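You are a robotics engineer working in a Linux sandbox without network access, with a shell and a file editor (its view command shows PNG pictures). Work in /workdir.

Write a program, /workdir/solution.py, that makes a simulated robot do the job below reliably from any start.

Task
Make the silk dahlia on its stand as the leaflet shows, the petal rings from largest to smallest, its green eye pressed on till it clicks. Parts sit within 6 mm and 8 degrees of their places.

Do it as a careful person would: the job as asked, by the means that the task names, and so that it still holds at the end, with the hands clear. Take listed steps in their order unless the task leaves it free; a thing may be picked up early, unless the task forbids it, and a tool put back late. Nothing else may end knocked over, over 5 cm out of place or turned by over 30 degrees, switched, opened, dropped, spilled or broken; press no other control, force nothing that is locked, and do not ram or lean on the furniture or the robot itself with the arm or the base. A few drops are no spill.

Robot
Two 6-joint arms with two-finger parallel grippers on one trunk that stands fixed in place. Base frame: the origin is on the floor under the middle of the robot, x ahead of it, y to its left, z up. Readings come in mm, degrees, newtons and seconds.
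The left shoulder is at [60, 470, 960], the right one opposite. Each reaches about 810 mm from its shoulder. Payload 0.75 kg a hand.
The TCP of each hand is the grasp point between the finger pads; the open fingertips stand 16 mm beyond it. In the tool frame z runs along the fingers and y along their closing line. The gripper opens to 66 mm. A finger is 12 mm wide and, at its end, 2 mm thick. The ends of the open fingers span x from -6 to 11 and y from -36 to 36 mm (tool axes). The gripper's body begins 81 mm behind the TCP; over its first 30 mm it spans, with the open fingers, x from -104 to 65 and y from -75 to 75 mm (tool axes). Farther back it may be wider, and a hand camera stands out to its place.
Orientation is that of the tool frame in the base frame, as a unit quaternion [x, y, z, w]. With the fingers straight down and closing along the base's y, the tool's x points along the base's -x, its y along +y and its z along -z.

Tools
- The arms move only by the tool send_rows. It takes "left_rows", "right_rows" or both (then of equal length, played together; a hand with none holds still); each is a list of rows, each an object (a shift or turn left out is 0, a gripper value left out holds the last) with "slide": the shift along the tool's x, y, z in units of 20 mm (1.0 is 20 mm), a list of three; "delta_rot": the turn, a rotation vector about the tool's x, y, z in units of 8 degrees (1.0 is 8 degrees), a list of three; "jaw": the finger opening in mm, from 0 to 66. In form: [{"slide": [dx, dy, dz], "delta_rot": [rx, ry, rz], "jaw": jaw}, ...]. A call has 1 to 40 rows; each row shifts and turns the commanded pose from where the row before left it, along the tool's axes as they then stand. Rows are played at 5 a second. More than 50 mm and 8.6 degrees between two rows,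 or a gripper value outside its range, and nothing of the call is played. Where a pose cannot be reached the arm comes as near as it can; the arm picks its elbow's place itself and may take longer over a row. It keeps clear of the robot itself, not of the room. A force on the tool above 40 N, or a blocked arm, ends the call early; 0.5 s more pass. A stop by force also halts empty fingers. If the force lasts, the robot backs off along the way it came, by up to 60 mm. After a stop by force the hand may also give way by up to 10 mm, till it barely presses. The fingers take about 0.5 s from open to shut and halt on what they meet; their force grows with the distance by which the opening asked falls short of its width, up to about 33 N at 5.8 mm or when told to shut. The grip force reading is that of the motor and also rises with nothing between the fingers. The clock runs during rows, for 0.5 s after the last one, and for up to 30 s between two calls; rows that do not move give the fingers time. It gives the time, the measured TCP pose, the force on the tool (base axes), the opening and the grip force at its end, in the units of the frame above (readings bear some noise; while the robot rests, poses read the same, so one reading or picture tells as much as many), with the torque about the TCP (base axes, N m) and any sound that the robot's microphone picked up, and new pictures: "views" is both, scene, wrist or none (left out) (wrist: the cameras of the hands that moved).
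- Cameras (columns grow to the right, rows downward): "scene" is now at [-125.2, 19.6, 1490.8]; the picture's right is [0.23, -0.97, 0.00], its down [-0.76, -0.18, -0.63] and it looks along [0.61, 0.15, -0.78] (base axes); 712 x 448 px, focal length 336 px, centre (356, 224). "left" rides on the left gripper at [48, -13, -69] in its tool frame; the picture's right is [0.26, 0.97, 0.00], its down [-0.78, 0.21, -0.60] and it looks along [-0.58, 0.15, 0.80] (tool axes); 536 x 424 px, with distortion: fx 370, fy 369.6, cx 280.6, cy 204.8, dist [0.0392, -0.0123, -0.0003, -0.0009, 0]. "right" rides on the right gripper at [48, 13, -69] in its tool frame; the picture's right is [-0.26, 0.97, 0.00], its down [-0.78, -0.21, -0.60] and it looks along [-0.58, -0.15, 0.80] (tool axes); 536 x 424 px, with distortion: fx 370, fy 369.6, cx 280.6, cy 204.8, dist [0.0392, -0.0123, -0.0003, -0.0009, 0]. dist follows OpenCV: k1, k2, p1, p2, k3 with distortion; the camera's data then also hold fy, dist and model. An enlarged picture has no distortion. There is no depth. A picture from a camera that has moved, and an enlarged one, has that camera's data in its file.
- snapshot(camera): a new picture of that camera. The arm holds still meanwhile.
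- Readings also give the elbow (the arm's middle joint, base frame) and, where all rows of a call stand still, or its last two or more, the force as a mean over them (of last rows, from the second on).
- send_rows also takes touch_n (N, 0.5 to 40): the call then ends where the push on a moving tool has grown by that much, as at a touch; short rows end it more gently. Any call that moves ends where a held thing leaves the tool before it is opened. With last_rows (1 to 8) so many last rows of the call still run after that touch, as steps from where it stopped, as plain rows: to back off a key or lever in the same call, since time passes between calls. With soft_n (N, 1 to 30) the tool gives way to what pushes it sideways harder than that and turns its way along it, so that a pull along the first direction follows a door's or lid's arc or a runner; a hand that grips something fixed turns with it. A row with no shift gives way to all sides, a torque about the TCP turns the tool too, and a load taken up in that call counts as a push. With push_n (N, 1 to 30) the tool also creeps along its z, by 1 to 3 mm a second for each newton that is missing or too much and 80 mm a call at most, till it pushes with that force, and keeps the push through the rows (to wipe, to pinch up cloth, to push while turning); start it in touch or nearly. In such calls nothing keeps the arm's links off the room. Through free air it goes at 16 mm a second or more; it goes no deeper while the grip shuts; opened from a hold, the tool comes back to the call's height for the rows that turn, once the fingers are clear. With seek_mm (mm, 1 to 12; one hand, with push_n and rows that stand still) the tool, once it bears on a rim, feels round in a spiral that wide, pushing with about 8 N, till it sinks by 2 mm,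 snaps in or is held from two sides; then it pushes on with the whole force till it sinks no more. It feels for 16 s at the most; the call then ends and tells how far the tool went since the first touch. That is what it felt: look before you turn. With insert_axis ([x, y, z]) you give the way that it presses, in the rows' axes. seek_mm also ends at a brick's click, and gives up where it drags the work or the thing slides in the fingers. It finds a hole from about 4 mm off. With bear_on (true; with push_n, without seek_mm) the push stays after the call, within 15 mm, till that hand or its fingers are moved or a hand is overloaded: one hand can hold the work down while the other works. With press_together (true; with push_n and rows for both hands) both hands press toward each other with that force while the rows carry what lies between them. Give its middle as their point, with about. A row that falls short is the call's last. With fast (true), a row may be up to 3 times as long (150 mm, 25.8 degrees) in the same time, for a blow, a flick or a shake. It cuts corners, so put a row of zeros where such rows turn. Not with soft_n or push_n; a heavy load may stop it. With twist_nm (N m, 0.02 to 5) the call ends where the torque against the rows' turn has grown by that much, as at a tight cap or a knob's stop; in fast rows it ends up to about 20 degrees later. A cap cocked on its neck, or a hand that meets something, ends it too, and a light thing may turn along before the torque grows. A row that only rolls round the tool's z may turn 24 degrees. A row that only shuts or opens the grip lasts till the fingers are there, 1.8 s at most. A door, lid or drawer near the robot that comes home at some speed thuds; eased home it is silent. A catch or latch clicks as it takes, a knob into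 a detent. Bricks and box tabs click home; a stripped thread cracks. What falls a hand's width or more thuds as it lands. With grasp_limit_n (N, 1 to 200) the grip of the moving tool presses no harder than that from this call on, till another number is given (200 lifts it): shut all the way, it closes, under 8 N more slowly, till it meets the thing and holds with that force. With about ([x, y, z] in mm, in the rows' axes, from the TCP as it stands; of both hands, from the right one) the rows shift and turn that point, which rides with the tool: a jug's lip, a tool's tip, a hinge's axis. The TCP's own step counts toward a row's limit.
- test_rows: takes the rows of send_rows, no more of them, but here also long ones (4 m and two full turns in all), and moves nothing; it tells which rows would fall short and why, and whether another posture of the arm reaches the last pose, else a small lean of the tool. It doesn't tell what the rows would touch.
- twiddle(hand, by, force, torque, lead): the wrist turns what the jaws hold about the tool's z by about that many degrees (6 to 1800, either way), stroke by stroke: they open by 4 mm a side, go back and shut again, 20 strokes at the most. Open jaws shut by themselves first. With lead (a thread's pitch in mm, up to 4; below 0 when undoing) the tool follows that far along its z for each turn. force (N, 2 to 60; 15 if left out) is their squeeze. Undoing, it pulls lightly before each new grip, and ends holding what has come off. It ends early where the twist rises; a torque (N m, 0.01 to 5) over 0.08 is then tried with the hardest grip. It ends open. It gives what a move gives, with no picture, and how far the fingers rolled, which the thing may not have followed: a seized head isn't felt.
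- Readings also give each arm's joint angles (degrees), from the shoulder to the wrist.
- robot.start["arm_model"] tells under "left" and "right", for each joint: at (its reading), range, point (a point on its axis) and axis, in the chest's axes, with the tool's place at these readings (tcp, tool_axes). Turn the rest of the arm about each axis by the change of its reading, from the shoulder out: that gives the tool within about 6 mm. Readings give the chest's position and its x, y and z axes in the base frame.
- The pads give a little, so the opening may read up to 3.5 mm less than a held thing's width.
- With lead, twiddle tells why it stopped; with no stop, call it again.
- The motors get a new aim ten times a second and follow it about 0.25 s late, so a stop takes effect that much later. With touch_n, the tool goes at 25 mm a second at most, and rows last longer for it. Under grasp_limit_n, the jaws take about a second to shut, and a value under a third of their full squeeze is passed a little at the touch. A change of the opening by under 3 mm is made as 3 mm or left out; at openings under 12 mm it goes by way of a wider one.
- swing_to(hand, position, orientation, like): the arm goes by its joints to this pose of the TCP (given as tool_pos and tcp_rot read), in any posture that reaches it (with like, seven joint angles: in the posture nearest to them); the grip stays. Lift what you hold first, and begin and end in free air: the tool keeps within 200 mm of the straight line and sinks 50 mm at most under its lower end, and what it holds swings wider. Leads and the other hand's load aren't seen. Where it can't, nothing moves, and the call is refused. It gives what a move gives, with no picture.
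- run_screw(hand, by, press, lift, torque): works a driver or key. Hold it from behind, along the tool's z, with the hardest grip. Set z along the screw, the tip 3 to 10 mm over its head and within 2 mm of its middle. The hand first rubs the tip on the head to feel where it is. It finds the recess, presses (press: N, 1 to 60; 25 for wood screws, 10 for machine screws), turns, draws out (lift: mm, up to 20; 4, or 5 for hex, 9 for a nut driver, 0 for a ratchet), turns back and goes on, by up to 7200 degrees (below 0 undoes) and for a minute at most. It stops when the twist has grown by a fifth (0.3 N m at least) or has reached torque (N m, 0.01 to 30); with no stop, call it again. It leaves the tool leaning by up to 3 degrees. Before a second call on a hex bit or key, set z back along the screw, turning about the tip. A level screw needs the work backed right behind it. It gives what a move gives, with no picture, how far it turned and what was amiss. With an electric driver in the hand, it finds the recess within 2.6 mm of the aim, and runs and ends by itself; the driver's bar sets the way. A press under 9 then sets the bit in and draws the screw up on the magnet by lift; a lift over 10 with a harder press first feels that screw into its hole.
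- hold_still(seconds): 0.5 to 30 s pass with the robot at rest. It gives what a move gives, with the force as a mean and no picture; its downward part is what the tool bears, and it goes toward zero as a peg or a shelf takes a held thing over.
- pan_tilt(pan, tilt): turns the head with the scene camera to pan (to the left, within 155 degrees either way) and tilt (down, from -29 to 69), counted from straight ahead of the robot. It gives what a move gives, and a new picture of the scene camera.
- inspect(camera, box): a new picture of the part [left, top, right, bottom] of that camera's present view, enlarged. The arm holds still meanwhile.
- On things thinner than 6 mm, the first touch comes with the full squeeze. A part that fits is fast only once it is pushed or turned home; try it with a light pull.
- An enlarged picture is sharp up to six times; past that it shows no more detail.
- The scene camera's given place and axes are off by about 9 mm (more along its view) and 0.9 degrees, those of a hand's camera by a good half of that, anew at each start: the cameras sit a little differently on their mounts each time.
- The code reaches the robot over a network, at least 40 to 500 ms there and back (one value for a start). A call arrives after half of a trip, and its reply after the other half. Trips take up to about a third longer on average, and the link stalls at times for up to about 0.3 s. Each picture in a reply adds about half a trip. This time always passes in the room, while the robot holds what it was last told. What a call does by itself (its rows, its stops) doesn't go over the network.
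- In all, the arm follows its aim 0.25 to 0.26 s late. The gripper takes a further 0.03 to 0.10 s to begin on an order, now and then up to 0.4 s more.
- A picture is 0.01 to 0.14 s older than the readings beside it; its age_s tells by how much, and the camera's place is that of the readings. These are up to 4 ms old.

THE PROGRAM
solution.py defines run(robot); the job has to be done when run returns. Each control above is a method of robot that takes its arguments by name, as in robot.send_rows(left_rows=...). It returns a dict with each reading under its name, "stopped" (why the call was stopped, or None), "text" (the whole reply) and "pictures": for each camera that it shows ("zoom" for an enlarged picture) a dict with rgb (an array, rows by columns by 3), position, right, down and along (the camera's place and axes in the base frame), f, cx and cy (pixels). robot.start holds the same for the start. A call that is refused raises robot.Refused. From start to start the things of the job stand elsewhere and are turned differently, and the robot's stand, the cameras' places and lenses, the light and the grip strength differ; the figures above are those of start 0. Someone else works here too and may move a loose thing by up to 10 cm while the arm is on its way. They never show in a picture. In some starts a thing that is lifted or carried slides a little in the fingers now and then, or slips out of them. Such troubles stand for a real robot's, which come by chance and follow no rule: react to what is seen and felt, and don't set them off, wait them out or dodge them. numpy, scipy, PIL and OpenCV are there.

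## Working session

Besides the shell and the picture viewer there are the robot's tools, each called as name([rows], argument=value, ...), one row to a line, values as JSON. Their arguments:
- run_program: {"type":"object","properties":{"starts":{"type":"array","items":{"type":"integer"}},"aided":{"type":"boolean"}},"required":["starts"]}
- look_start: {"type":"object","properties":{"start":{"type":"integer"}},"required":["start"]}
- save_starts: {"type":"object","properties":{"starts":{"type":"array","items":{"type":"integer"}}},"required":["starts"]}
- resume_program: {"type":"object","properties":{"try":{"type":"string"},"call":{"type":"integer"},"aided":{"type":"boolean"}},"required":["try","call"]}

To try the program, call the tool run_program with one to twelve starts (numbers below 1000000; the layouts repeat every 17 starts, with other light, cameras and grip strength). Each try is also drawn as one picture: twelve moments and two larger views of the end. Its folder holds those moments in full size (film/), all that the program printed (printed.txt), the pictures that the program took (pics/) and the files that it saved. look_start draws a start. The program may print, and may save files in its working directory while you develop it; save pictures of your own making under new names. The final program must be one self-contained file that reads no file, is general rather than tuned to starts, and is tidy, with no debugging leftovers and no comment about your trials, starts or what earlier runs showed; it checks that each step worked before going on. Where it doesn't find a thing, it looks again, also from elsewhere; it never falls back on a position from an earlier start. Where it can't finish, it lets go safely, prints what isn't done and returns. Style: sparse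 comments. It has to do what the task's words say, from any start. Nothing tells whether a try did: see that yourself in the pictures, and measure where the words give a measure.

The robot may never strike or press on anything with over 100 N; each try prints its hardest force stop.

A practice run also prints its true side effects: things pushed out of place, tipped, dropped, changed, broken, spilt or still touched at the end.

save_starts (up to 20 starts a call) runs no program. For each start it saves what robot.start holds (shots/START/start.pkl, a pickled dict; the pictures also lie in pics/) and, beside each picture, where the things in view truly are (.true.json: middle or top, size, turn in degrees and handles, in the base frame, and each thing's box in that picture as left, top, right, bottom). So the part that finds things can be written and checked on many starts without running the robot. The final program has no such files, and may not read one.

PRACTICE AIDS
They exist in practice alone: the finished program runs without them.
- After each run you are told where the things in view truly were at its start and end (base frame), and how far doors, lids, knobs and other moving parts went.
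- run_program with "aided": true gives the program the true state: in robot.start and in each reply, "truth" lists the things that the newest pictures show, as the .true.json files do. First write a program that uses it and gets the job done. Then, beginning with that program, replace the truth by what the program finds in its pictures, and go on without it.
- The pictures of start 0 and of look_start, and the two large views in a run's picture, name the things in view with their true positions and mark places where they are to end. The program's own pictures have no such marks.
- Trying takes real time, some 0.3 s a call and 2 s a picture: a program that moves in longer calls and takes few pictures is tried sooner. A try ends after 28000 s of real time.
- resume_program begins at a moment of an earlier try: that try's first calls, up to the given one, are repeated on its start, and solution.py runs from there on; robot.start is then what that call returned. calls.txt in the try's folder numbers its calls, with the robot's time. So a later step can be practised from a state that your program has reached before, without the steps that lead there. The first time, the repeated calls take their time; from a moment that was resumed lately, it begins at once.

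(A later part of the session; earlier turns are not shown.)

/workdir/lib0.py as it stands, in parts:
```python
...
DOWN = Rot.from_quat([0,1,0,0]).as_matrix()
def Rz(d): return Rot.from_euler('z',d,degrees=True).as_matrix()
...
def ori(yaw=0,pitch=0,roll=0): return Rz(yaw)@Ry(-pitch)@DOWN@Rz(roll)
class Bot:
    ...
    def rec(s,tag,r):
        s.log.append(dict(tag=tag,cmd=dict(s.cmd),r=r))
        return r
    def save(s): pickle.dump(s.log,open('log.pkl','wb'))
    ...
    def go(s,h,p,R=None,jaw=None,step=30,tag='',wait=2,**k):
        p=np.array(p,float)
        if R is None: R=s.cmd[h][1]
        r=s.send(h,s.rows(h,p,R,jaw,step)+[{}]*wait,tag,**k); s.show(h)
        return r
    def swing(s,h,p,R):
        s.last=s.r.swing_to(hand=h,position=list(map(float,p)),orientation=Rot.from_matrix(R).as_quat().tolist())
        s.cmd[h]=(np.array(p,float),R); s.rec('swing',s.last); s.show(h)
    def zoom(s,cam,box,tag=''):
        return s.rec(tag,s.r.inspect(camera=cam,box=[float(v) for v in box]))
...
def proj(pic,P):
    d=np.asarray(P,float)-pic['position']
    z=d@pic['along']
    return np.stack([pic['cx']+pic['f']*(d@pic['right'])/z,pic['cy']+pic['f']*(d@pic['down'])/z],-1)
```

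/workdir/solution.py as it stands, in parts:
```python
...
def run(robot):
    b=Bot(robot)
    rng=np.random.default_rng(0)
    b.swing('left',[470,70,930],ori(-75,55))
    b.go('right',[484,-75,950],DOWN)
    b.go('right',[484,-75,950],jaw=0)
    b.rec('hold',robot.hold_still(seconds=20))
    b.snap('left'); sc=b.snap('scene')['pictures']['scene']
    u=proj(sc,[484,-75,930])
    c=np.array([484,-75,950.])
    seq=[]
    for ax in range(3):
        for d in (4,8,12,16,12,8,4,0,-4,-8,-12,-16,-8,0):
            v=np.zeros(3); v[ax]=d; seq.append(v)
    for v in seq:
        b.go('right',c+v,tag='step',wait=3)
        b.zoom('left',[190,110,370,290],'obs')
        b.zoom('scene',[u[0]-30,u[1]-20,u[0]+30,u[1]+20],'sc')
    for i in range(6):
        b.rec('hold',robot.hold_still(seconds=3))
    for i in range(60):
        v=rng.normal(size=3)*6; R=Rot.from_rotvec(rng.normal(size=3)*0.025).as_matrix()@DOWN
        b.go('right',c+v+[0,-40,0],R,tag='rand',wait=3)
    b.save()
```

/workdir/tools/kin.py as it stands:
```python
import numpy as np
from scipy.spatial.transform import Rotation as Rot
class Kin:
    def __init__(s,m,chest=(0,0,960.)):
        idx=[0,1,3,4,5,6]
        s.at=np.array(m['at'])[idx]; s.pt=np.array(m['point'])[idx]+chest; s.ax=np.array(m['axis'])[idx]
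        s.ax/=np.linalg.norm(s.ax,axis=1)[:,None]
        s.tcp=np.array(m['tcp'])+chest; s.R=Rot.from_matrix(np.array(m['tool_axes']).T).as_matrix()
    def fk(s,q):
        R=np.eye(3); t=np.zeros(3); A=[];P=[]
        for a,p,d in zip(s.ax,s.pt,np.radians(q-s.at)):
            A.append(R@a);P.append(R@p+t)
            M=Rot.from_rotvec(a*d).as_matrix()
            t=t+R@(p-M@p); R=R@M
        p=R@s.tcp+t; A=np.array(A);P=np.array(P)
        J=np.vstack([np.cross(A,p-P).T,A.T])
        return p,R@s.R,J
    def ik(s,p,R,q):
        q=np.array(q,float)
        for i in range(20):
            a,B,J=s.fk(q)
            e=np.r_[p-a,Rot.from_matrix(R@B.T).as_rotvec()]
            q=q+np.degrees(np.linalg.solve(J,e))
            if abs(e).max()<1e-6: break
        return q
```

```bash
cd /workdir; python3 - <<'EOF'
import sys; sys.path.insert(0,'tools'); sys.path.insert(0,'.')
from kin import *; import pickle
from lib0 import *
np.set_printoptions(precision=1,suppress=True,linewidth=200)
st=pickle.load(open('shots/0/start.pkl','rb'))
for h,sy in (('right',-470),('left',470)):
    K=Kin(st['arm_model'][h])
    p=np.array([484,-75,960.])
    rad=np.degrees(np.arctan2(p[1]-sy,p[0]-60))
    for th in (30,40):
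      for d in (-30,-15,-8,0,8,15,30):
        R=ori(rad+d,th,180)
        q=K.ik(p,R,[abs(rad),30,70,0,40,175*np.sign(d+.1)])
        print(h,th,d,q,np.linalg.norm(K.fk(q)[0]-p))
for s in (0,1,2,3,17):
    st=pickle.load(open(f'shots/{s}/start.pkl','rb')); print(st['chest position'],st['arm_model']['left']['point'][:2], st['pictures']['left']['cx'],st['pictures']['left']['dist'])
    for h in ('left','right'):
        pic=st['pictures'][h]; R=Rot.from_quat(st[h+'_tcp_rot']).as_matrix(); print(R.T@(pic['position']-st[h+'_tool_pos']), np.round(R.T@pic['along']*1000), np.round(R.T@pic['right']*1000))
EOF
```

```text
right 30 -30 [  48.8   29.9   71.2  -20.8   55.6 -136. ] 3.606310639398066e-13
right 30 -15 [  46.    27.4   75.3  -11.9   49.1 -156.5] 1.1368683772161603e-13
right 30 -8 [  44.6   26.8   76.3   -6.5   47.4 -167.2] 4.764346674119284e-13
right 30 0 [ 43.   26.6  76.6   0.   46.7 179.9] 3.410605131648481e-13
right 30 8 [ 41.3  26.8  76.3   6.6  47.4 167.1] 1.6077746776921858e-13
right 30 15 [ 39.9  27.4  75.3  11.9  49.1 156.4] 3.595093471822542e-13
right 30 30 [ 37.2  29.9  71.2  20.8  55.6 135.9] 4.0990372275064023e-13
right 40 -30 [  50.8   26.3   81.1  -34.3   44.5 -123.4] 2.481819080425819e-13
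right 40 -15 [  47.2   23.3   85.9  -22.    34.3 -146.7] 3.8131724593878115e-13
right 40 -8 [  45.2   22.6   87.1  -12.7   31.3 -161.2] 4.582862941503293e-13
right 40 0 [ 43.   22.3  87.6   0.   30.1 179.9] 2.604892696897332e-13
right 40 8 [ 40.7  22.6  87.1  12.7  31.3 161.1] 3.770565843246231e-13
right 40 15 [ 38.8  23.3  85.9  22.   34.3 146.6] 1.9691137908567693e-13
right 40 30 [ 35.2  26.3  81.1  34.3  44.5 123.3] 3.9382275817135387e-13
left 30 -30 [   47.4 -1356.   2848.5 -5384.8 -1338.4 -4887.6] 65.96451630668524
left 30 -15 [  49.6   53.9   28.6    8.9   68.8 -198.6] 20.53475595309942
left 30 -8 [  50.8   59.1   18.1    4.8   73.2 -189.5] 11.806929446931901
left 30 0 [ 52.1  83.5 -31.4   0.   97.8 179.9] 51.013278527204804
left 30 8 [ 53.5  72.1  -8.2  -4.5  86.4 188.3] 19.431161492423083
left 30 15 [ 54.6  53.7  29.1  -9.   68.5 198.4] 20.78199761036251
left 30 30 [    38.9  -2107.    2681.8 -10393.1  -1643.3 -10374.1] 521.925684820985
left 40 -30 [  45.8   58.3   23.    24.5   66.7 -219.7] 4.823324033076557e-13
left 40 -15 [  48.8   49.8   39.3   14.7   53.3 -203.2] 2.5421149729252077e-13
left 40 -8 [  50.3   48.3   42.     8.2   50.3 -192.9] 1.1368683772161603e-13
left 40 0 [ 52.1  47.8  43.1   0.   49.1 179.9] 4.547473508864641e-13
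left 40 8 [ 53.9  48.3  42.   -8.2  50.3 192.7] 1.1368683772161603e-13
left 40 15 [ 55.5  49.8  39.3 -14.6  53.2 203.1] 3.26540580689313e-13
left 40 30 [ 58.4  58.2  23.  -24.5  66.7 219.6] 3.639754730461873e-13
[-0.1, -0.1, 960.1] [[60.0, 470.0, -48.0], [60.0, 470.0, 0.0]] 280.6 [ 0. -0. -0. -0.  0.]
[ 47.1 -11.4 -70.7] [-575.  153.  804.] [256. 967.  -0.]
[ 47.6  13.  -69.1] [-577. -154.  802.] [-257.  966.    0.]
[0.1, -0.0, 959.9] [[60.0, 470.0, -48.0], [60.0, 470.0, 0.0]] 280.6 [ 0. -0. -0. -0.  0.]
[ 48.7 -12.5 -70.5] [-577.  154.  802.] [257. 966.  -1.]
[ 47.8  12.5 -69.2] [-577. -152.  803.] [-256.  967.   -1.]
[0.1, 0.1, 960.0] [[60.0, 470.0, -48.0], [60.0, 470.0, 0.0]] 280.6 [ 0. -0. -0. -0.  0.]
[ 46.9 -11.7 -70.5] [-576.  152.  803.] [255. 967.  -0.]
[ 47.7  12.9 -69. ] [-576. -152.  803.] [-256.  967.   -1.]
[0.0, -0.2, 960.0] [[60.0, 470.0, -48.0], [60.0, 470.0, 0.0]] 280.6 [ 0. -0. -0. -0.  0.]
[ 47.5 -11.7 -70.8] [-576.  154.  802.] [257. 966.  -1.]
[ 47.9  13.  -68.7] [-578. -152.  802.] [-256.  967.   -1.]
[-0.0, 0.1, 960.0] [[60.0, 470.0, -48.0], [60.0, 470.0, 0.0]] 280.6 [ 0. -0. -0. -0.  0.]
[ 47.2 -11.6 -70.9] [-575.  152.  804.] [255. 967.  -0.]
[ 47.8  12.9 -69.1] [-576. -154.  803.] [-256.  967.    2.]
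```

```bash
cd /workdir; cat lib0.py > solution.py; cat >> solution.py <<'EOF'
def run(robot):
    b=Bot(robot)
    rng=np.random.default_rng(0)
    b.go('left',[300,330,1050],DOWN)
    for h,sy,pts in (('right',-470,[[484,-150,960],[380,-300,860]]),('left',470,[[550,100,960],[600,350,830]])):
        for c in pts:
            c=np.array(c,float)
            rad=np.degrees(np.arctan2(c[1]-sy,c[0]-60))
            R0=ori(rad+15,38,180)
            b.swing(h,c+[0,0,30],R0)
            for i in range(45):
                sc=[2,5,12][i%3]
                p,R=b.cmd[h]
                v=rng.normal(size=3)*sc-(p-c)*0.3; R=Rot.from_rotvec(rng.normal(size=3)*0.02).as_matrix()@R0
                b.go(h,p+v,R,tag=h,wait=3)
        b.swing(h,[300,sy*0.7,1050],DOWN)
    b.save()
EOF
sed -i 's/^        print(.go.,h/        if not hasattr(s,"quiet"): print("go",h/; s/    rng=np.random.default_rng(0)/    rng=np.random.default_rng(0); b.quiet=1/' solution.py
```

```text
(no output)
```

run_program(starts=[0,3])

```text
start 0: the program ran to its end; ended at 290 s after 187 calls; force stops 0; side effects: none; picture: runs/007_start0/film.png
truly, at the start (base frame, mm): flower stand middle [484.0, -75.0, 760.0], turned 155.0 degrees; dahlia stem middle [652.0, -358.0, 837.0], turned -90.0 degrees; dahlia leaf collar middle [613.0, -240.0, 757.0], turned -90.0 degrees; dahlia leaf collar middle [710.0, -249.0, 757.0], turned 178.0 degrees; dahlia calyx middle [520.0, -244.0, 754.0], turned -176.0 degrees; petal ring middle [636.0, 403.0, 751.0], turned 94.0 degrees; petal ring middle [502.0, 157.0, 757.0], turned 125.0 degrees; petal ring middle [457.0, 392.0, 760.0], turned 159.0 degrees; petal ring middle [661.0, 165.0, 761.0], turned 29.0 degrees; petal ring middle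 [436.0, -332.0, 762.0], turned -141.0 degrees; petal ring middle [714.0, -317.0, 760.0], turned 15.0 degrees; stamen crown middle [552.0, -406.0, 752.0], turned 108.0 degrees; flower eye middle [502.0, -316.0, 755.0], turned -178.0 degrees; dahlia trimmings board middle [565.0, -280.0, 757.0], turned -90.0 degrees; dahlia parts board middle [567.0, 278.0, 747.0], turned -93.0 degrees
truly, at the end (base frame, mm): flower stand middle [484.0, -75.0, 760.0], turned 155.0 degrees; dahlia stem middle [652.0, -358.0, 837.0], turned -90.0 degrees; dahlia leaf collar middle [613.0, -240.0, 757.0], turned -90.0 degrees; dahlia leaf collar middle [710.0, -249.0, 757.0], turned 178.0 degrees; dahlia calyx middle [520.0, -244.0, 754.0], turned -176.0 degrees; petal ring middle [636.0, 403.0, 751.0], turned 94.0 degrees; petal ring middle [502.0, 157.0, 757.0], turned 125.0 degrees; petal ring middle [457.0, 392.0, 760.0], turned 159.0 degrees; petal ring middle [661.0, 165.0, 761.0], turned 29.0 degrees; petal ring middle [436.0, -332.0, 762.0], turned -141.0 degrees; petal ring middle [714.0, -317.0, 760.0], turned 15.0 degrees; stamen crown middle [552.0, -406.0, 752.0], turned 108.0 degrees; flower eye middle [502.0, -316.0, 755.0], turned -178.0 degrees; dahlia parts board middle [567.0, 278.0, 747.0], turned -93.0 degrees; dahlia trimmings board middle [565.0, -280.0, 757.0], turned -90.0 degrees

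start 3: the program ran to its end; ended at 283 s after 187 calls; force stops 0; side effects: none; picture: runs/007_start3/film.png
truly, at the start (base frame, mm): flower stand middle [493.0, 19.0, 760.0], turned -158.0 degrees; dahlia stem middle [552.0, -358.0, 837.0], turned -90.0 degrees; dahlia leaf collar middle [331.0, -362.0, 757.0], turned -92.0 degrees; dahlia leaf collar middle [609.0, -172.0, 757.0], turned 76.0 degrees; dahlia calyx middle [495.0, -223.0, 754.0], turned -100.0 degrees; petal ring middle [528.0, 413.0, 753.0], turned 37.0 degrees; petal ring middle [399.0, 179.0, 758.0], turned 96.0 degrees; petal ring middle [328.0, 416.0, 759.0], turned 157.0 degrees; petal ring middle [550.0, 214.0, 761.0], turned -90.0 degrees; petal ring middle [317.0, -190.0, 762.0], turned -174.0 degrees; petal ring middle [626.0, -331.0, 754.0], turned -90.0 degrees; stamen crown middle [555.0, -305.0, 755.0], turned 24.0 degrees; flower eye middle [477.0, -354.0, 755.0], turned -81.0 degrees; dahlia parts board middle [465.0, 290.0, 747.0], turned -90.0 degrees; dahlia trimmings board middle [465.0, -280.0, 757.0], turned -90.0 degrees; dahlia leaflet middle [772.0, 11.0, 873.0], turned -87.0 degrees
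truly, at the end (base frame, mm): flower stand middle [493.0, 19.0, 760.0], turned -158.0 degrees; dahlia stem middle [552.0, -358.0, 837.0], turned -90.0 degrees; dahlia leaf collar middle [331.0, -362.0, 757.0], turned -92.0 degrees; dahlia leaf collar middle [609.0, -172.0, 757.0], turned 76.0 degrees; dahlia calyx middle [495.0, -223.0, 754.0], turned -100.0 degrees; petal ring middle [528.0, 413.0, 753.0], turned 37.0 degrees; petal ring middle [399.0, 179.0, 758.0], turned 96.0 degrees; petal ring middle [328.0, 416.0, 759.0], turned 157.0 degrees; petal ring middle [550.0, 214.0, 761.0], turned -90.0 degrees; petal ring middle [317.0, -190.0, 762.0], turned -174.0 degrees; petal ring middle [626.0, -331.0, 754.0], turned -90.0 degrees; stamen crown middle [555.0, -305.0, 755.0], turned 24.0 degrees; flower eye middle [477.0, -354.0, 755.0], turned -81.0 degrees; dahlia parts board middle [465.0, 290.0, 747.0], turned -90.0 degrees; dahlia trimmings board middle [465.0, -280.0, 757.0], turned -90.0 degrees
```

```bash
cd /workdir; cat > tools/plot.py <<'EOF'
import numpy as np, cv2
def scatter(panels,out,cols=6,W=260,H=220):
    rows=(len(panels)+cols-1)//cols
    im=np.full((rows*H,cols*W,3),255,np.uint8)
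    for i,(t,sets,xl,yl) in enumerate(panels):
        ox,oy=(i%cols)*W,(i//cols)*H
        f=lambda x,y:(int(ox+5+(np.clip(x,*xl)-xl[0])/(xl[1]-xl[0])*(W-10)),int(oy+H-5-(np.clip(y,*yl)-yl[0])/(yl[1]-yl[0])*(H-10)))
        cv2.rectangle(im,(ox,oy),(ox+W-1,oy+H-1),(0,0,0))
        cv2.line(im,f(0,yl[0]),f(0,yl[1]),(200,200,200)); cv2.line(im,f(xl[0],0),f(xl[1],0),(200,200,200))
        for (x,y),c in zip(sets,[(255,0,0),(0,0,255),(0,150,0),(0,150,200),(150,0,150)]):
            for a,b in zip(x,y): cv2.circle(im,f(a,b),2,c,-1)
        cv2.putText(im,f'{t} x{xl[1]} y{yl[1]}',(ox+4,oy+12),0,0.4,(0,0,0))
    cv2.imwrite(out,im)
EOF
python3 - <<'EOF'
import sys; sys.path.insert(0,'tools'); sys.path.insert(0,'.')
from kin import *; import pickle; from plot import scatter
np.set_printoptions(precision=2,suppress=True,linewidth=200)
P=[]
for s in (0,3):
  st=pickle.load(open(f'shots/{s}/start.pkl','rb'))
  L=pickle.load(open(f'runs/007_start{s}/log.pkl','rb'))
  for h in ('right','left'):
    K=Kin(st['arm_model'][h]); D=[];E=[];T=[]; prev=None
    for e in L:
        r=e['r']
        q0=np.array(r[h+'_joint angles'])[[0,1,3,4,5,6]]
        q=K.ik(np.array(r[h+'_tool_pos']),Rot.from_quat(r[h+'_tcp_rot']).as_matrix(),q0)
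        if e['tag']==h:
            qc=K.ik(*e['cmd'][h],q); J=K.fk(q)[2]
            D.append(q-prev);E.append(qc-q);T.append(J.T@np.r_[r[h+'_contact_force'],np.array(r[h+'_wrist_torque'])*1000]/1000)
        prev=q
    D=np.array(D);E=np.array(E);T=np.array(T)
    for j in range(6):
        P.append((f'{s}{h[0]} j{j}',[(D[:45,j],E[:45,j]),(D[45:,j],E[45:,j])],(-3,3),(-2,2)))
    for sl in (slice(0,45),slice(45,90)):
        d=D[sl];e=E[sl]
        up=np.array([np.median(e[d[:,j]>.4,j]) for j in range(6)]); dn=np.array([np.median(e[d[:,j]<-.4,j]) for j in range(6)])
        print(s,h,'band',(up-dn)/2,'mid',(up+dn)/2,'sd',np.array([np.std(e[d[:,j]>.4,j]) for j in range(6)]),'k',np.array([np.polyfit(e[:,j],T[sl][:,j],1)[0] for j in range(6)]))
scatter(P,'/tmp/m.png')
EOF
```

```text
0 right band [0.03 0.68 0.49 0.19 0.13 0.11] mid [-0.02 -1.07 -0.4   0.13 -0.05  0.03] sd [0.15 0.1  0.4  0.29 0.28 0.43] k [ 0.04 -0.22 -1.83 -0.01  0.6   0.04]
0 right band [0.09 0.57 0.49 0.44 0.06 0.24] mid [-0.01 -0.61 -0.34  0.15  0.13 -0.3 ] sd [0.2  0.27 0.16 1.63 0.26 1.17] k [-0.17 -0.43 -1.91  0.02  0.01 -0.  ]
0 left band [0.08 0.84 0.34 0.17 0.24 0.21] mid [-0.01 -1.14 -0.56 -0.04 -0.18 -0.09] sd [0.12 0.21 0.36 0.18 0.33 0.39] k [-0.2  -0.1  -1.71  0.01  0.81  0.02]
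0 left band [0.05 0.85 0.43 0.22 0.15 0.28] mid [-0.03 -1.09 -0.57  0.15  0.06 -0.17] sd [0.12 0.14 0.22 0.65 0.27 0.87] k [-0.23 -0.8  -1.64  0.    0.07 -0.  ]
3 right band [0.14 0.75 0.47 0.2  0.17 0.19] mid [ 0.01 -1.04 -0.46  0.1  -0.15  0.02] sd [0.12 0.06 0.12 0.36 0.15 0.36] k [ 0.14 -0.27 -2.35  0.    0.94  0.01]
3 right band [0.16 0.53 0.43 0.33 0.23 0.22] mid [-0.01 -0.61 -0.34 -0.17  0.08  0.23] sd [0.12 0.06 0.12 0.97 0.25 0.9 ] k [-0.35 -0.41 -1.78  0.   -0.02  0.01]
3 left band [0.11 0.78 0.36 0.17 0.2  0.26] mid [-0.   -1.13 -0.69  0.04 -0.01 -0.04] sd [0.11 0.1  0.16 0.21 0.29 0.34] k [-0.43 -0.18 -2.23  0.01  0.63  0.02]
3 left band [0.12 0.71 0.43 0.36 0.21 0.3 ] mid [ 0.   -1.06 -0.53  0.21  0.04 -0.33] sd [0.11 0.06 0.11 0.79 0.25 0.92] k [-0.5  -1.06 -1.64  0.    0.31  0.  ]
```

View /tmp/m.png

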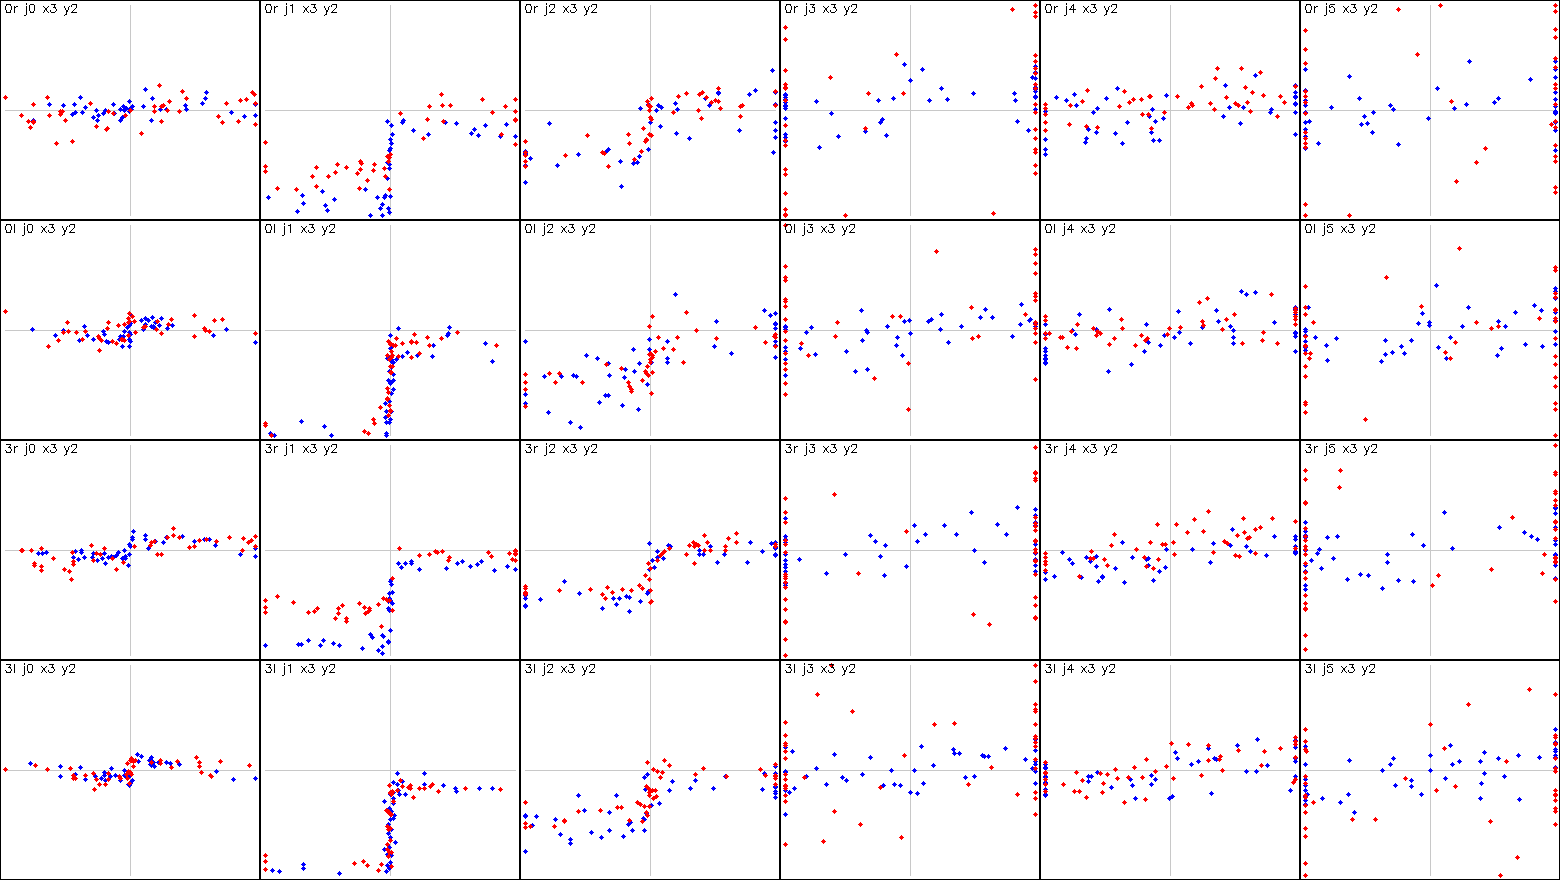

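```bash
cd /workdir; cat lib0.py tools/kin.py > solution.py; cat >> solution.py <<'EOF'
def run(robot):
    b=Bot(robot); b.show=lambda h:None
    h='right'; K=Kin(robot.start['arm_model'][h])
    c=np.array([484,-150,960.])
    R0=ori(37+15,38,180)
    b.swing(h,c,R0)
    q=np.array(b.last[h+'_joint angles'])[[0,1,3,4,5,6]]
    qc=K.ik(c,R0,q)
    b.rec('hold',robot.hold_still(seconds=10))
    for j,st in ((0,.06),(4,.12),(3,.25),(1,.2),(2,.15)):
        for sg in [1]*12+[0]*3+[-1]*16+[1]*4:
            qc[j]+=sg*st
            p,R,_=K.fk(qc)
            b.go(h,p,R,tag=f'j{j}',wait=1)
    b.save()
EOF
```

```text
(no output)
```

run_program(starts=[0])

```text
start 0: the program ran to its end; ended at 205 s after 177 calls; force stops 0; side effects: none; picture: runs/008_start0/film.png
truly, at the start (base frame, mm): flower stand middle [484.0, -75.0, 760.0], turned 155.0 degrees; dahlia stem middle [652.0, -358.0, 837.0], turned -90.0 degrees; dahlia leaf collar middle [613.0, -240.0, 757.0], turned -90.0 degrees; dahlia leaf collar middle [710.0, -249.0, 757.0], turned 178.0 degrees; dahlia calyx middle [520.0, -244.0, 754.0], turned -176.0 degrees; petal ring middle [636.0, 403.0, 751.0], turned 94.0 degrees; petal ring middle [502.0, 157.0, 757.0], turned 125.0 degrees; petal ring middle [457.0, 392.0, 760.0], turned 159.0 degrees; petal ring middle [661.0, 165.0, 761.0], turned 29.0 degrees; petal ring middle [436.0, -332.0, 762.0], turned -141.0 degrees; petal ring middle [714.0, -317.0, 760.0], turned 15.0 degrees; stamen crown middle [552.0, -406.0, 752.0], turned 108.0 degrees; flower eye middle [502.0, -316.0, 755.0], turned -178.0 degrees; dahlia trimmings board middle [565.0, -280.0, 757.0], turned -90.0 degrees; dahlia parts board middle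 [567.0, 278.0, 747.0], turned -93.0 degrees
truly, at the end (base frame, mm): flower stand middle [484.0, -75.0, 760.0], turned 155.0 degrees; dahlia stem middle [652.0, -358.0, 837.0], turned -90.0 degrees; dahlia leaf collar middle [613.0, -240.0, 757.0], turned -90.0 degrees; dahlia calyx middle [520.0, -244.0, 754.0], turned -176.0 degrees; petal ring middle [636.0, 403.0, 751.0], turned 94.0 degrees; petal ring middle [502.0, 157.0, 757.0], turned 125.0 degrees; petal ring middle [457.0, 392.0, 760.0], turned 159.0 degrees; petal ring middle [661.0, 165.0, 761.0], turned 29.0 degrees; petal ring middle [436.0, -332.0, 762.0], turned -141.0 degrees; stamen crown middle [552.0, -406.0, 752.0], turned 108.0 degrees; flower eye middle [502.0, -316.0, 755.0], turned -178.0 degrees; dahlia trimmings board middle [565.0, -280.0, 757.0], turned -90.0 degrees; dahlia parts board middle [567.0, 278.0, 747.0], turned -93.0 degrees; dahlia leaflet middle [882.0, 33.0, 873.0], turned -79.0 degrees
```

```bash
cd /workdir; python3 - <<'EOF'
import sys; sys.path.insert(0,'tools'); sys.path.insert(0,'.')
from kin import *; import pickle,glob; from plot import scatter
np.set_printoptions(precision=2,suppress=True,linewidth=200)
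st=pickle.load(open(f'shots/0/start.pkl','rb'))
L=pickle.load(open(sorted(glob.glob('runs/*/log.pkl'))[-1],'rb'))
h='right';K=Kin(st['arm_model'][h]);P=[]
for j in (0,4,3,1,2):
    Q=[];C=[]
    for e in L:
        r=e['r']
        if e['tag']!=f'j{j}': continue
        q0=np.array(r[h+'_joint angles'])[[0,1,3,4,5,6]]
        q=K.ik(np.array(r[h+'_tool_pos']),Rot.from_quat(r[h+'_tcp_rot']).as_matrix(),q0)
        Q.append(q);C.append(K.ik(*e['cmd'][h],q))
    Q=np.array(Q);C=np.array(C); t=np.arange(len(Q))
    for k in range(6):
        m=1 if j==0 else 2
        P.append((f'move{j} j{k}',[(t,C[:,k]-C[0,k]),(t,Q[:,k]-C[0,k])],(0,35),(-m+(k==1),m+(k==1))))
scatter(P,'/tmp/m.png',W=220,H=180)
EOF
```

```text
(no output)
```

View /tmp/m.png

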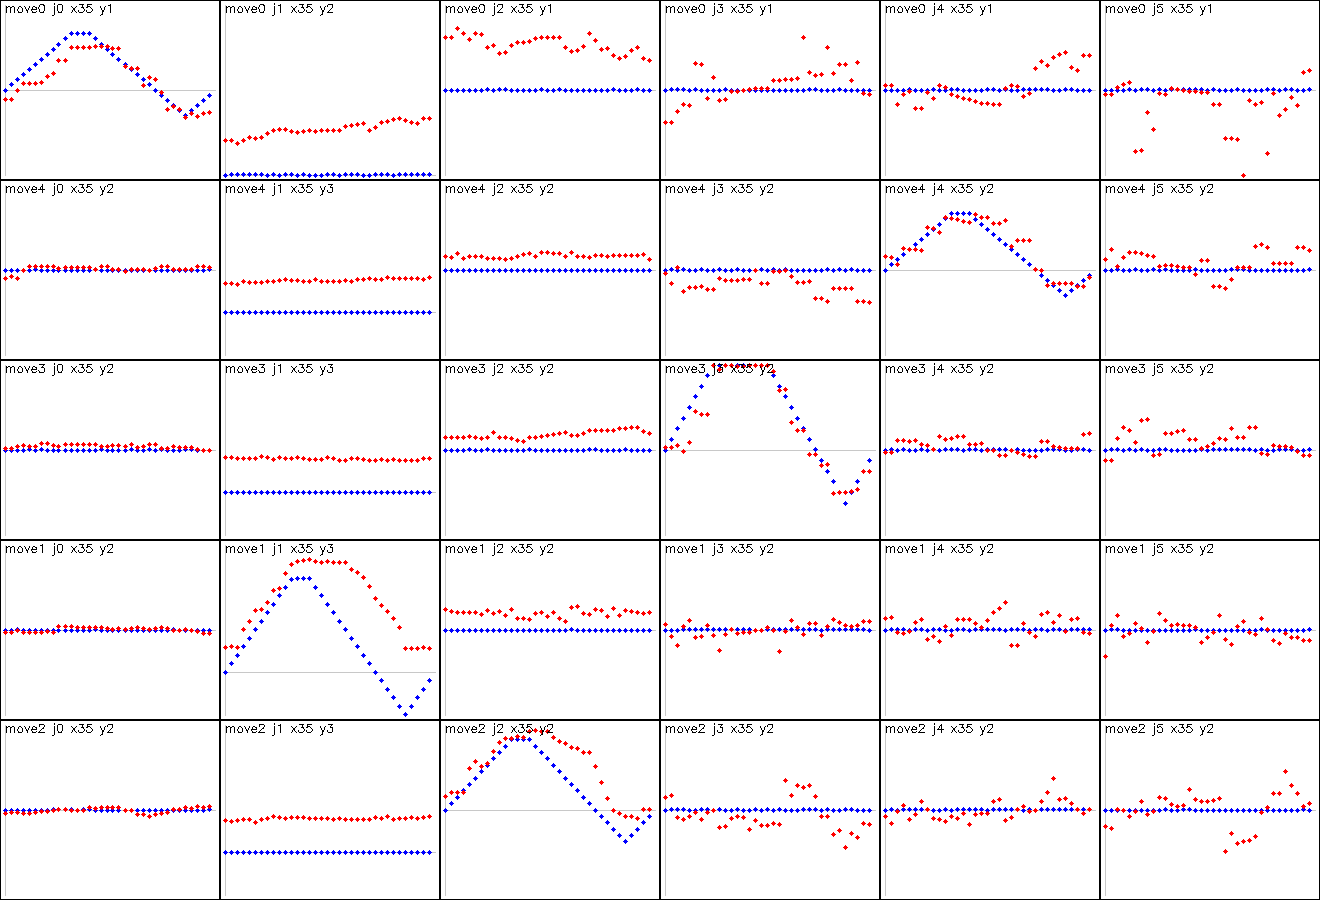

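```bash
cd /workdir; cat lib0.py tools/kin.py > solution.py; cat >> solution.py <<'EOF'
def run(robot):
    b=Bot(robot)
    b.swing('left',[300,400,1050],DOWN)
    sc=robot.start['pictures']['scene']
    c=np.array([480,-230,1050.])
    v=c+[0,0,50]-sc['position']; v/=np.linalg.norm(v)
    z=np.array([0,0,-1.]); z-=v*(v@z); z/=np.linalg.norm(z)
    for k,(y,jaw) in enumerate(((v,14),(np.cross(z,v),14),(np.cross(z,v),66))):
        R=np.c_[np.cross(y,z),y,z]
        try: b.swing('right',c,R)
        except Exception as e:
            print(e); R=R@Rz(180); b.swing('right',c,R)
        b.go('right',c,R,jaw=jaw,wait=5,tag='pose')
        u=proj(sc,c-z*70)
        b.zoom('scene',[u[0]-85,u[1]-55,u[0]+85,u[1]+55],'z')
        u=proj(sc,c-z*20)
        b.zoom('scene',[u[0]-40,u[1]-25,u[0]+40,u[1]+25],'z')
    b.save()
EOF
```

```text
(no output)
```

run_program(starts=[0])

```text
start 0: the program crashed; ended at 2 s after 3 calls; force stops 0; side effects: none; picture: runs/009_start0/film.png
truly, at the start (base frame, mm): flower stand middle [484.0, -75.0, 760.0], turned 155.0 degrees; dahlia stem middle [652.0, -358.0, 837.0], turned -90.0 degrees; dahlia leaf collar middle [613.0, -240.0, 757.0], turned -90.0 degrees; dahlia leaf collar middle [710.0, -249.0, 757.0], turned 178.0 degrees; dahlia calyx middle [520.0, -244.0, 754.0], turned -176.0 degrees; petal ring middle [636.0, 403.0, 751.0], turned 94.0 degrees; petal ring middle [502.0, 157.0, 757.0], turned 125.0 degrees; petal ring middle [457.0, 392.0, 760.0], turned 159.0 degrees; petal ring middle [661.0, 165.0, 761.0], turned 29.0 degrees; petal ring middle [436.0, -332.0, 762.0], turned -141.0 degrees; petal ring middle [714.0, -317.0, 760.0], turned 15.0 degrees; stamen crown middle [552.0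, -406.0, 752.0], turned 108.0 degrees; flower eye middle [502.0, -316.0, 755.0], turned -178.0 degrees; dahlia trimmings board middle [565.0, -280.0, 757.0], turned -90.0 degrees; dahlia parts board middle [567.0, 278.0, 747.0], turned -93.0 degrees
truly, at the end (base frame, mm): flower stand middle [484.0, -75.0, 760.0], turned 155.0 degrees; dahlia stem middle [652.0, -358.0, 837.0], turned -90.0 degrees; dahlia leaf collar middle [613.0, -240.0, 757.0], turned -90.0 degrees; dahlia leaf collar middle [710.0, -249.0, 757.0], turned 178.0 degrees; dahlia calyx middle [520.0, -244.0, 754.0], turned -176.0 degrees; petal ring middle [636.0, 403.0, 751.0], turned 94.0 degrees; petal ring middle [502.0, 157.0, 757.0], turned 125.0 degrees; petal ring middle [457.0, 392.0, 760.0], turned 159.0 degrees; petal ring middle [661.0, 165.0, 761.0], turned 29.0 degrees; petal ring middle [436.0, -332.0, 762.0], turned -141.0 degrees; petal ring middle [714.0, -317.0, 760.0], turned 15.0 degrees; stamen crown middle [552.0, -406.0, 752.0], turned 108.0 degrees; flower eye middle [502.0, -316.0, 755.0], turned -178.0 degrees; dahlia trimmings board middle [565.0, -280.0, 757.0], turned -90.0 degrees; dahlia parts board middle [567.0, 278.0, 747.0], turned -93.0 degrees
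go left [ 300.  400. 1050.] err [ 1.1 -1.4 -3.8] [0.3 0.8 0.1] F [3.6, -1.8, 1.4] w 66.0 None t 2.0
it found no way there; nothing moved
Traceback (most recent call last):
  File "solution.py", line 85, in run
    try: b.swing('right',c,R)
         ~~~~~~~^^^^^^^^^^^^^
  File "solution.py", line 41, in swing
    s.last=s.r.swing_to(hand=h,position=list(map(float,p)),orientation=Rot.from_matrix(R).as_quat().tolist())
           ~~~~~~~~~~~~^^^^^^^^^^^^^^^^^^^^^^^^^^^^^^^^^^^^^^^^^^^^^^^^^^^^^^^^^^^^^^^^^^^^^^^^^^^^^^^^^^^^^^
Refused: it found no way there; nothing moved

During handling of the above exception, another exception occurred:

Traceback (most recent call last):
  File "solution.py", line 87, in run
    print(e); R=R@Rz(180); b.swing('right',c,R)
                           ~~~~~~~^^^^^^^^^^^^^
  File "solution.py", line 41, in swing
    s.last=s.r.swing_to(hand=h,position=list(map(float,p)),orientation=Rot.from_matrix(R).as_quat().tolist())
           ~~~~~~~~~~~~^^^^^^^^^^^^^^^^^^^^^^^^^^^^^^^^^^^^^^^^^^^^^^^^^^^^^^^^^^^^^^^^^^^^^^^^^^^^^^^^^^^^^^
Refused: it found no way there; nothing moved
```

```bash
cd /workdir; python3 - <<'EOF'
import sys; sys.path.insert(0,'tools'); sys.path.insert(0,'.')
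from lib0 import *; import pickle,glob,cv2
L=pickle.load(open(sorted(glob.glob('runs/*/log.pkl'))[-1],'rb'))
ims=[];k=-1
for e in L:
    r=e['r']
    if e['tag']=='pose': p=np.array(r['right_tool_pos']);R=Rot.from_quat(r['right_tcp_rot']).as_matrix();k+=1;print(R.round(2))
    if e['tag']=='z':
        pic=r['pictures']['zoom']; ax=R[:,0] if k==0 else R[:,1]
        s=2 if len(ims)%2==0 else 5
        W,H=640,440
        a,bb=np.meshgrid((np.arange(W)-W/2)/s,(np.arange(H)-H)/s+30)
        uv=proj(pic,p+a[...,None]*ax+bb[...,None]*R[:,2]).astype(np.float32)
        im=cv2.remap(pic['rgb'],uv[...,0],uv[...,1],cv2.INTER_LINEAR)
        im=(255*(im/255.)**0.6).astype(np.uint8)
        g=20 if s==2 else 10
        for t in range(-200,200,g):
            x=int(W/2+t*s); y=int(H+(t-30)*s)
            im[::4,np.clip(x,0,W-1)]=(255,0,0); im[np.clip(y,0,H-1),::4]=(255,0,0)
            cv2.putText(im,str(t),(x,10),0,.35,(0,0,255)); cv2.putText(im,str(t),(0,y),0,.35,(0,0,255))
        ims.append(im)
cv2.imwrite('/tmp/m.png',np.vstack([np.hstack(ims[:2]),np.hstack(ims[2:4])])[...,::-1])
EOF
```

```text
Traceback (most recent call last):
  File "<stdin>", line 22, in <module>
ValueError: need at least one array to concatenate
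```

View /tmp/m.png

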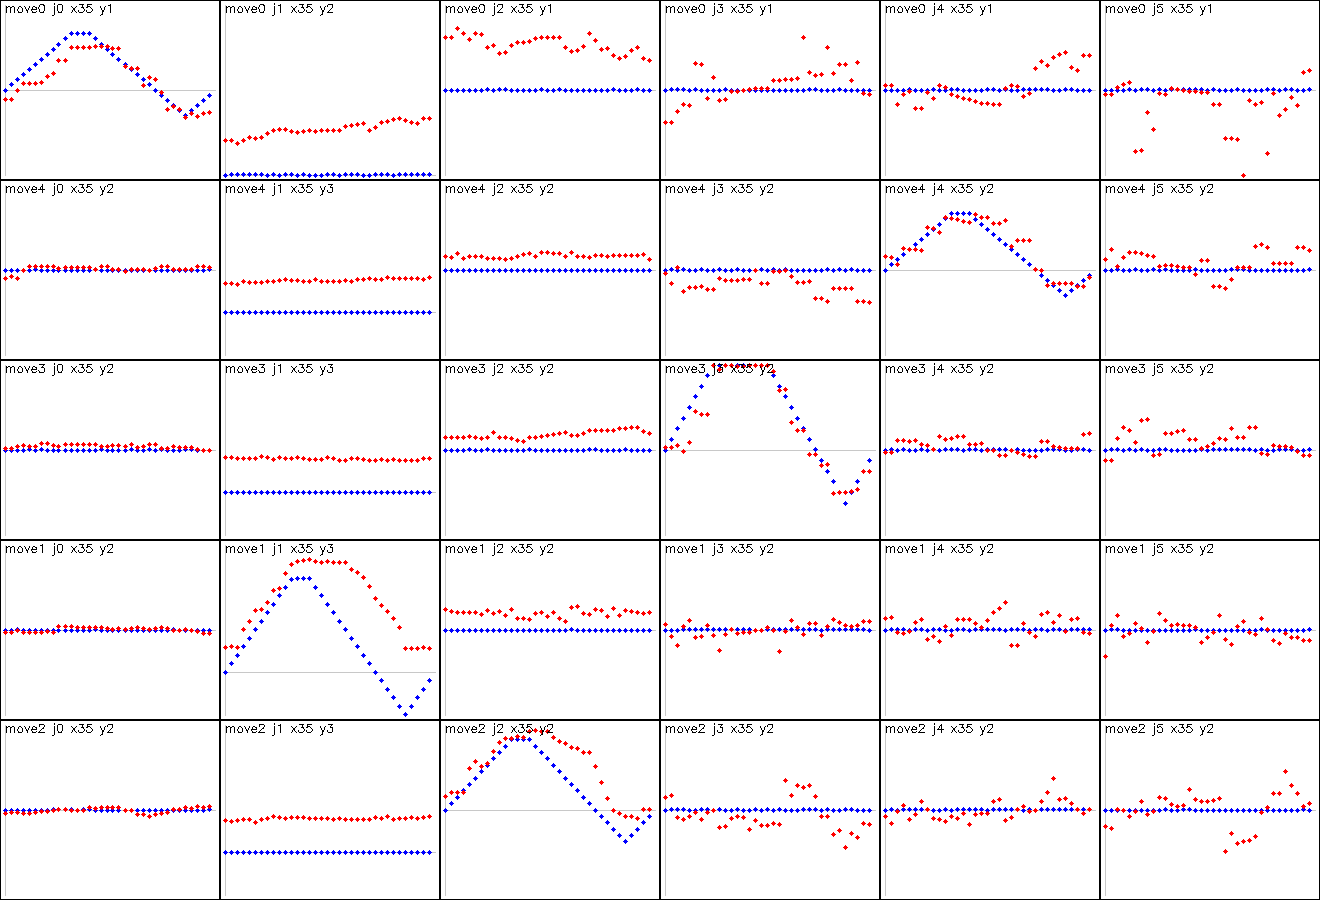

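```bash
cd /workdir; sed -i 's/c=np.array(\[480,-230,1050.\])/c=np.array([290,-270,980.])/' solution.py; cat > /tmp/an.py <<'EOF'
import sys; sys.path.insert(0,'tools'); sys.path.insert(0,'.')
from lib0 import *; import pickle,glob,cv2
L=pickle.load(open(sorted(glob.glob('runs/*/log.pkl'))[-1],'rb'))
ims=[];k=-1
for e in L:
    r=e['r']
    if e['tag']=='pose': p=np.array(r['right_tool_pos']);R=Rot.from_quat(r['right_tcp_rot']).as_matrix();k+=1
    if e['tag']=='z':
        pic=r['pictures']['zoom']; ax=R[:,0] if k==0 else R[:,1]
        s=2 if len(ims)%2==0 else 5
        W,H=560,440
        a,bb=np.meshgrid((np.arange(W)-W/2)/s,(np.arange(H)-H)/s+30)
        uv=proj(pic,p+a[...,None]*ax+bb[...,None]*R[:,2]).astype(np.float32)
        im=cv2.remap(pic['rgb'],uv[...,0],uv[...,1],cv2.INTER_LINEAR)
        im=(255*(im/255.)**0.6).astype(np.uint8)
        g=20 if s==2 else 10
        for t in range(-200,200,g):
            x=int(W/2+t*s); y=int(H+(t-30)*s)
            im[::4,np.clip(x,0,W-1)]=(255,0,0); im[np.clip(y,0,H-1),::4]=(255,0,0)
            cv2.putText(im,str(t),(x,10),0,.35,(0,0,255)); cv2.putText(im,str(t),(0,y),0,.35,(0,0,255))
        ims.append(im)
cv2.imwrite('/tmp/m.png',np.vstack([np.hstack(ims[:2]),np.hstack(ims[2:4])])[...,::-1])
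EOF
```

```text
(no output)
```

run_program(starts=[0])

```text
start 0: the program ran to its end; ended at 17 s after 13 calls; force stops 0; side effects: none; picture: runs/010_start0/film.png
truly, at the start (base frame, mm): flower stand middle [484.0, -75.0, 760.0], turned 155.0 degrees; dahlia stem middle [652.0, -358.0, 837.0], turned -90.0 degrees; dahlia leaf collar middle [613.0, -240.0, 757.0], turned -90.0 degrees; dahlia leaf collar middle [710.0, -249.0, 757.0], turned 178.0 degrees; dahlia calyx middle [520.0, -244.0, 754.0], turned -176.0 degrees; petal ring middle [636.0, 403.0, 751.0], turned 94.0 degrees; petal ring middle [502.0, 157.0, 757.0], turned 125.0 degrees; petal ring middle [457.0, 392.0, 760.0], turned 159.0 degrees; petal ring middle [661.0, 165.0, 761.0], turned 29.0 degrees; petal ring middle [436.0, -332.0, 762.0], turned -141.0 degrees; petal ring middle [714.0, -317.0, 760.0], turned 15.0 degrees; stamen crown middle [552.0, -406.0, 752.0], turned 108.0 degrees; flower eye middle [502.0, -316.0, 755.0], turned -178.0 degrees; dahlia trimmings board middle [565.0, -280.0, 757.0], turned -90.0 degrees; dahlia parts board middle [567.0, 278.0, 747.0], turned -93.0 degrees
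truly, at the end (base frame, mm): flower stand middle [484.0, -75.0, 760.0], turned 155.0 degrees; dahlia stem middle [652.0, -358.0, 837.0], turned -90.0 degrees; dahlia leaf collar middle [613.0, -240.0, 757.0], turned -90.0 degrees; dahlia leaf collar middle [710.0, -249.0, 757.0], turned 178.0 degrees; dahlia calyx middle [520.0, -244.0, 754.0], turned -176.0 degrees; petal ring middle [636.0, 403.0, 751.0], turned 94.0 degrees; petal ring middle [502.0, 157.0, 757.0], turned 125.0 degrees; petal ring middle [457.0, 392.0, 760.0], turned 159.0 degrees; petal ring middle [661.0, 165.0, 761.0], turned 29.0 degrees; petal ring middle [436.0, -332.0, 762.0], turned -141.0 degrees; petal ring middle [714.0, -317.0, 760.0], turned 15.0 degrees; stamen crown middle [552.0, -406.0, 752.0], turned 108.0 degrees; flower eye middle [502.0, -316.0, 755.0], turned -178.0 degrees; dahlia trimmings board middle [565.0, -280.0, 757.0], turned -90.0 degrees; dahlia parts board middle [567.0, 278.0, 747.0], turned -93.0 degrees
go left [ 300.  400. 1050.] err [ 0.7 -1.2 -3.8] [0.5 0.8 0. ] F [3.5, -1.8, 1.4] w 66.0 None t 1.9
go right [ 290. -270.  980.] err [-2.9 -1.8 -4.9] [-0.6  0.3  0.3] F [-4.5, -0.5, -0.1] w 66.0 None t 4.2
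go right [ 290. -270.  980.] err [-2.8 -1.4 -4.6] [-0.4  0.6  0.1] F [-3.6, -0.9, 0.1] w 14.1 None t 6.3
go right [ 290. -270.  980.] err [-2.4 -1.  -3.9] [-0.6  0.8 -0.1] F [-0.6, -0.4, 0.2] w 14.1 None t 11.2
go right [ 290. -270.  980.] err [-2.3 -0.9 -3.9] [-0.6  0.8 -0.1] F [-0.7, 0.1, -0.2] w 14.1 None t 13.1
go right [ 290. -270.  980.] err [-2.2 -0.9 -3.9] [-0.5  0.8 -0.2] F [-0.9, -0.2, 1.3] w 14.1 None t 14.5
go right [ 290. -270.  980.] err [-2.1 -0.8 -3.9] [-0.4  0.7  0.1] F [-0.2, 0.9, 1.3] w 66.0 None t 16.8
```

```bash
cd /workdir; rm /tmp/m.png; python3 /tmp/an.py
```

```text
(no output)
```

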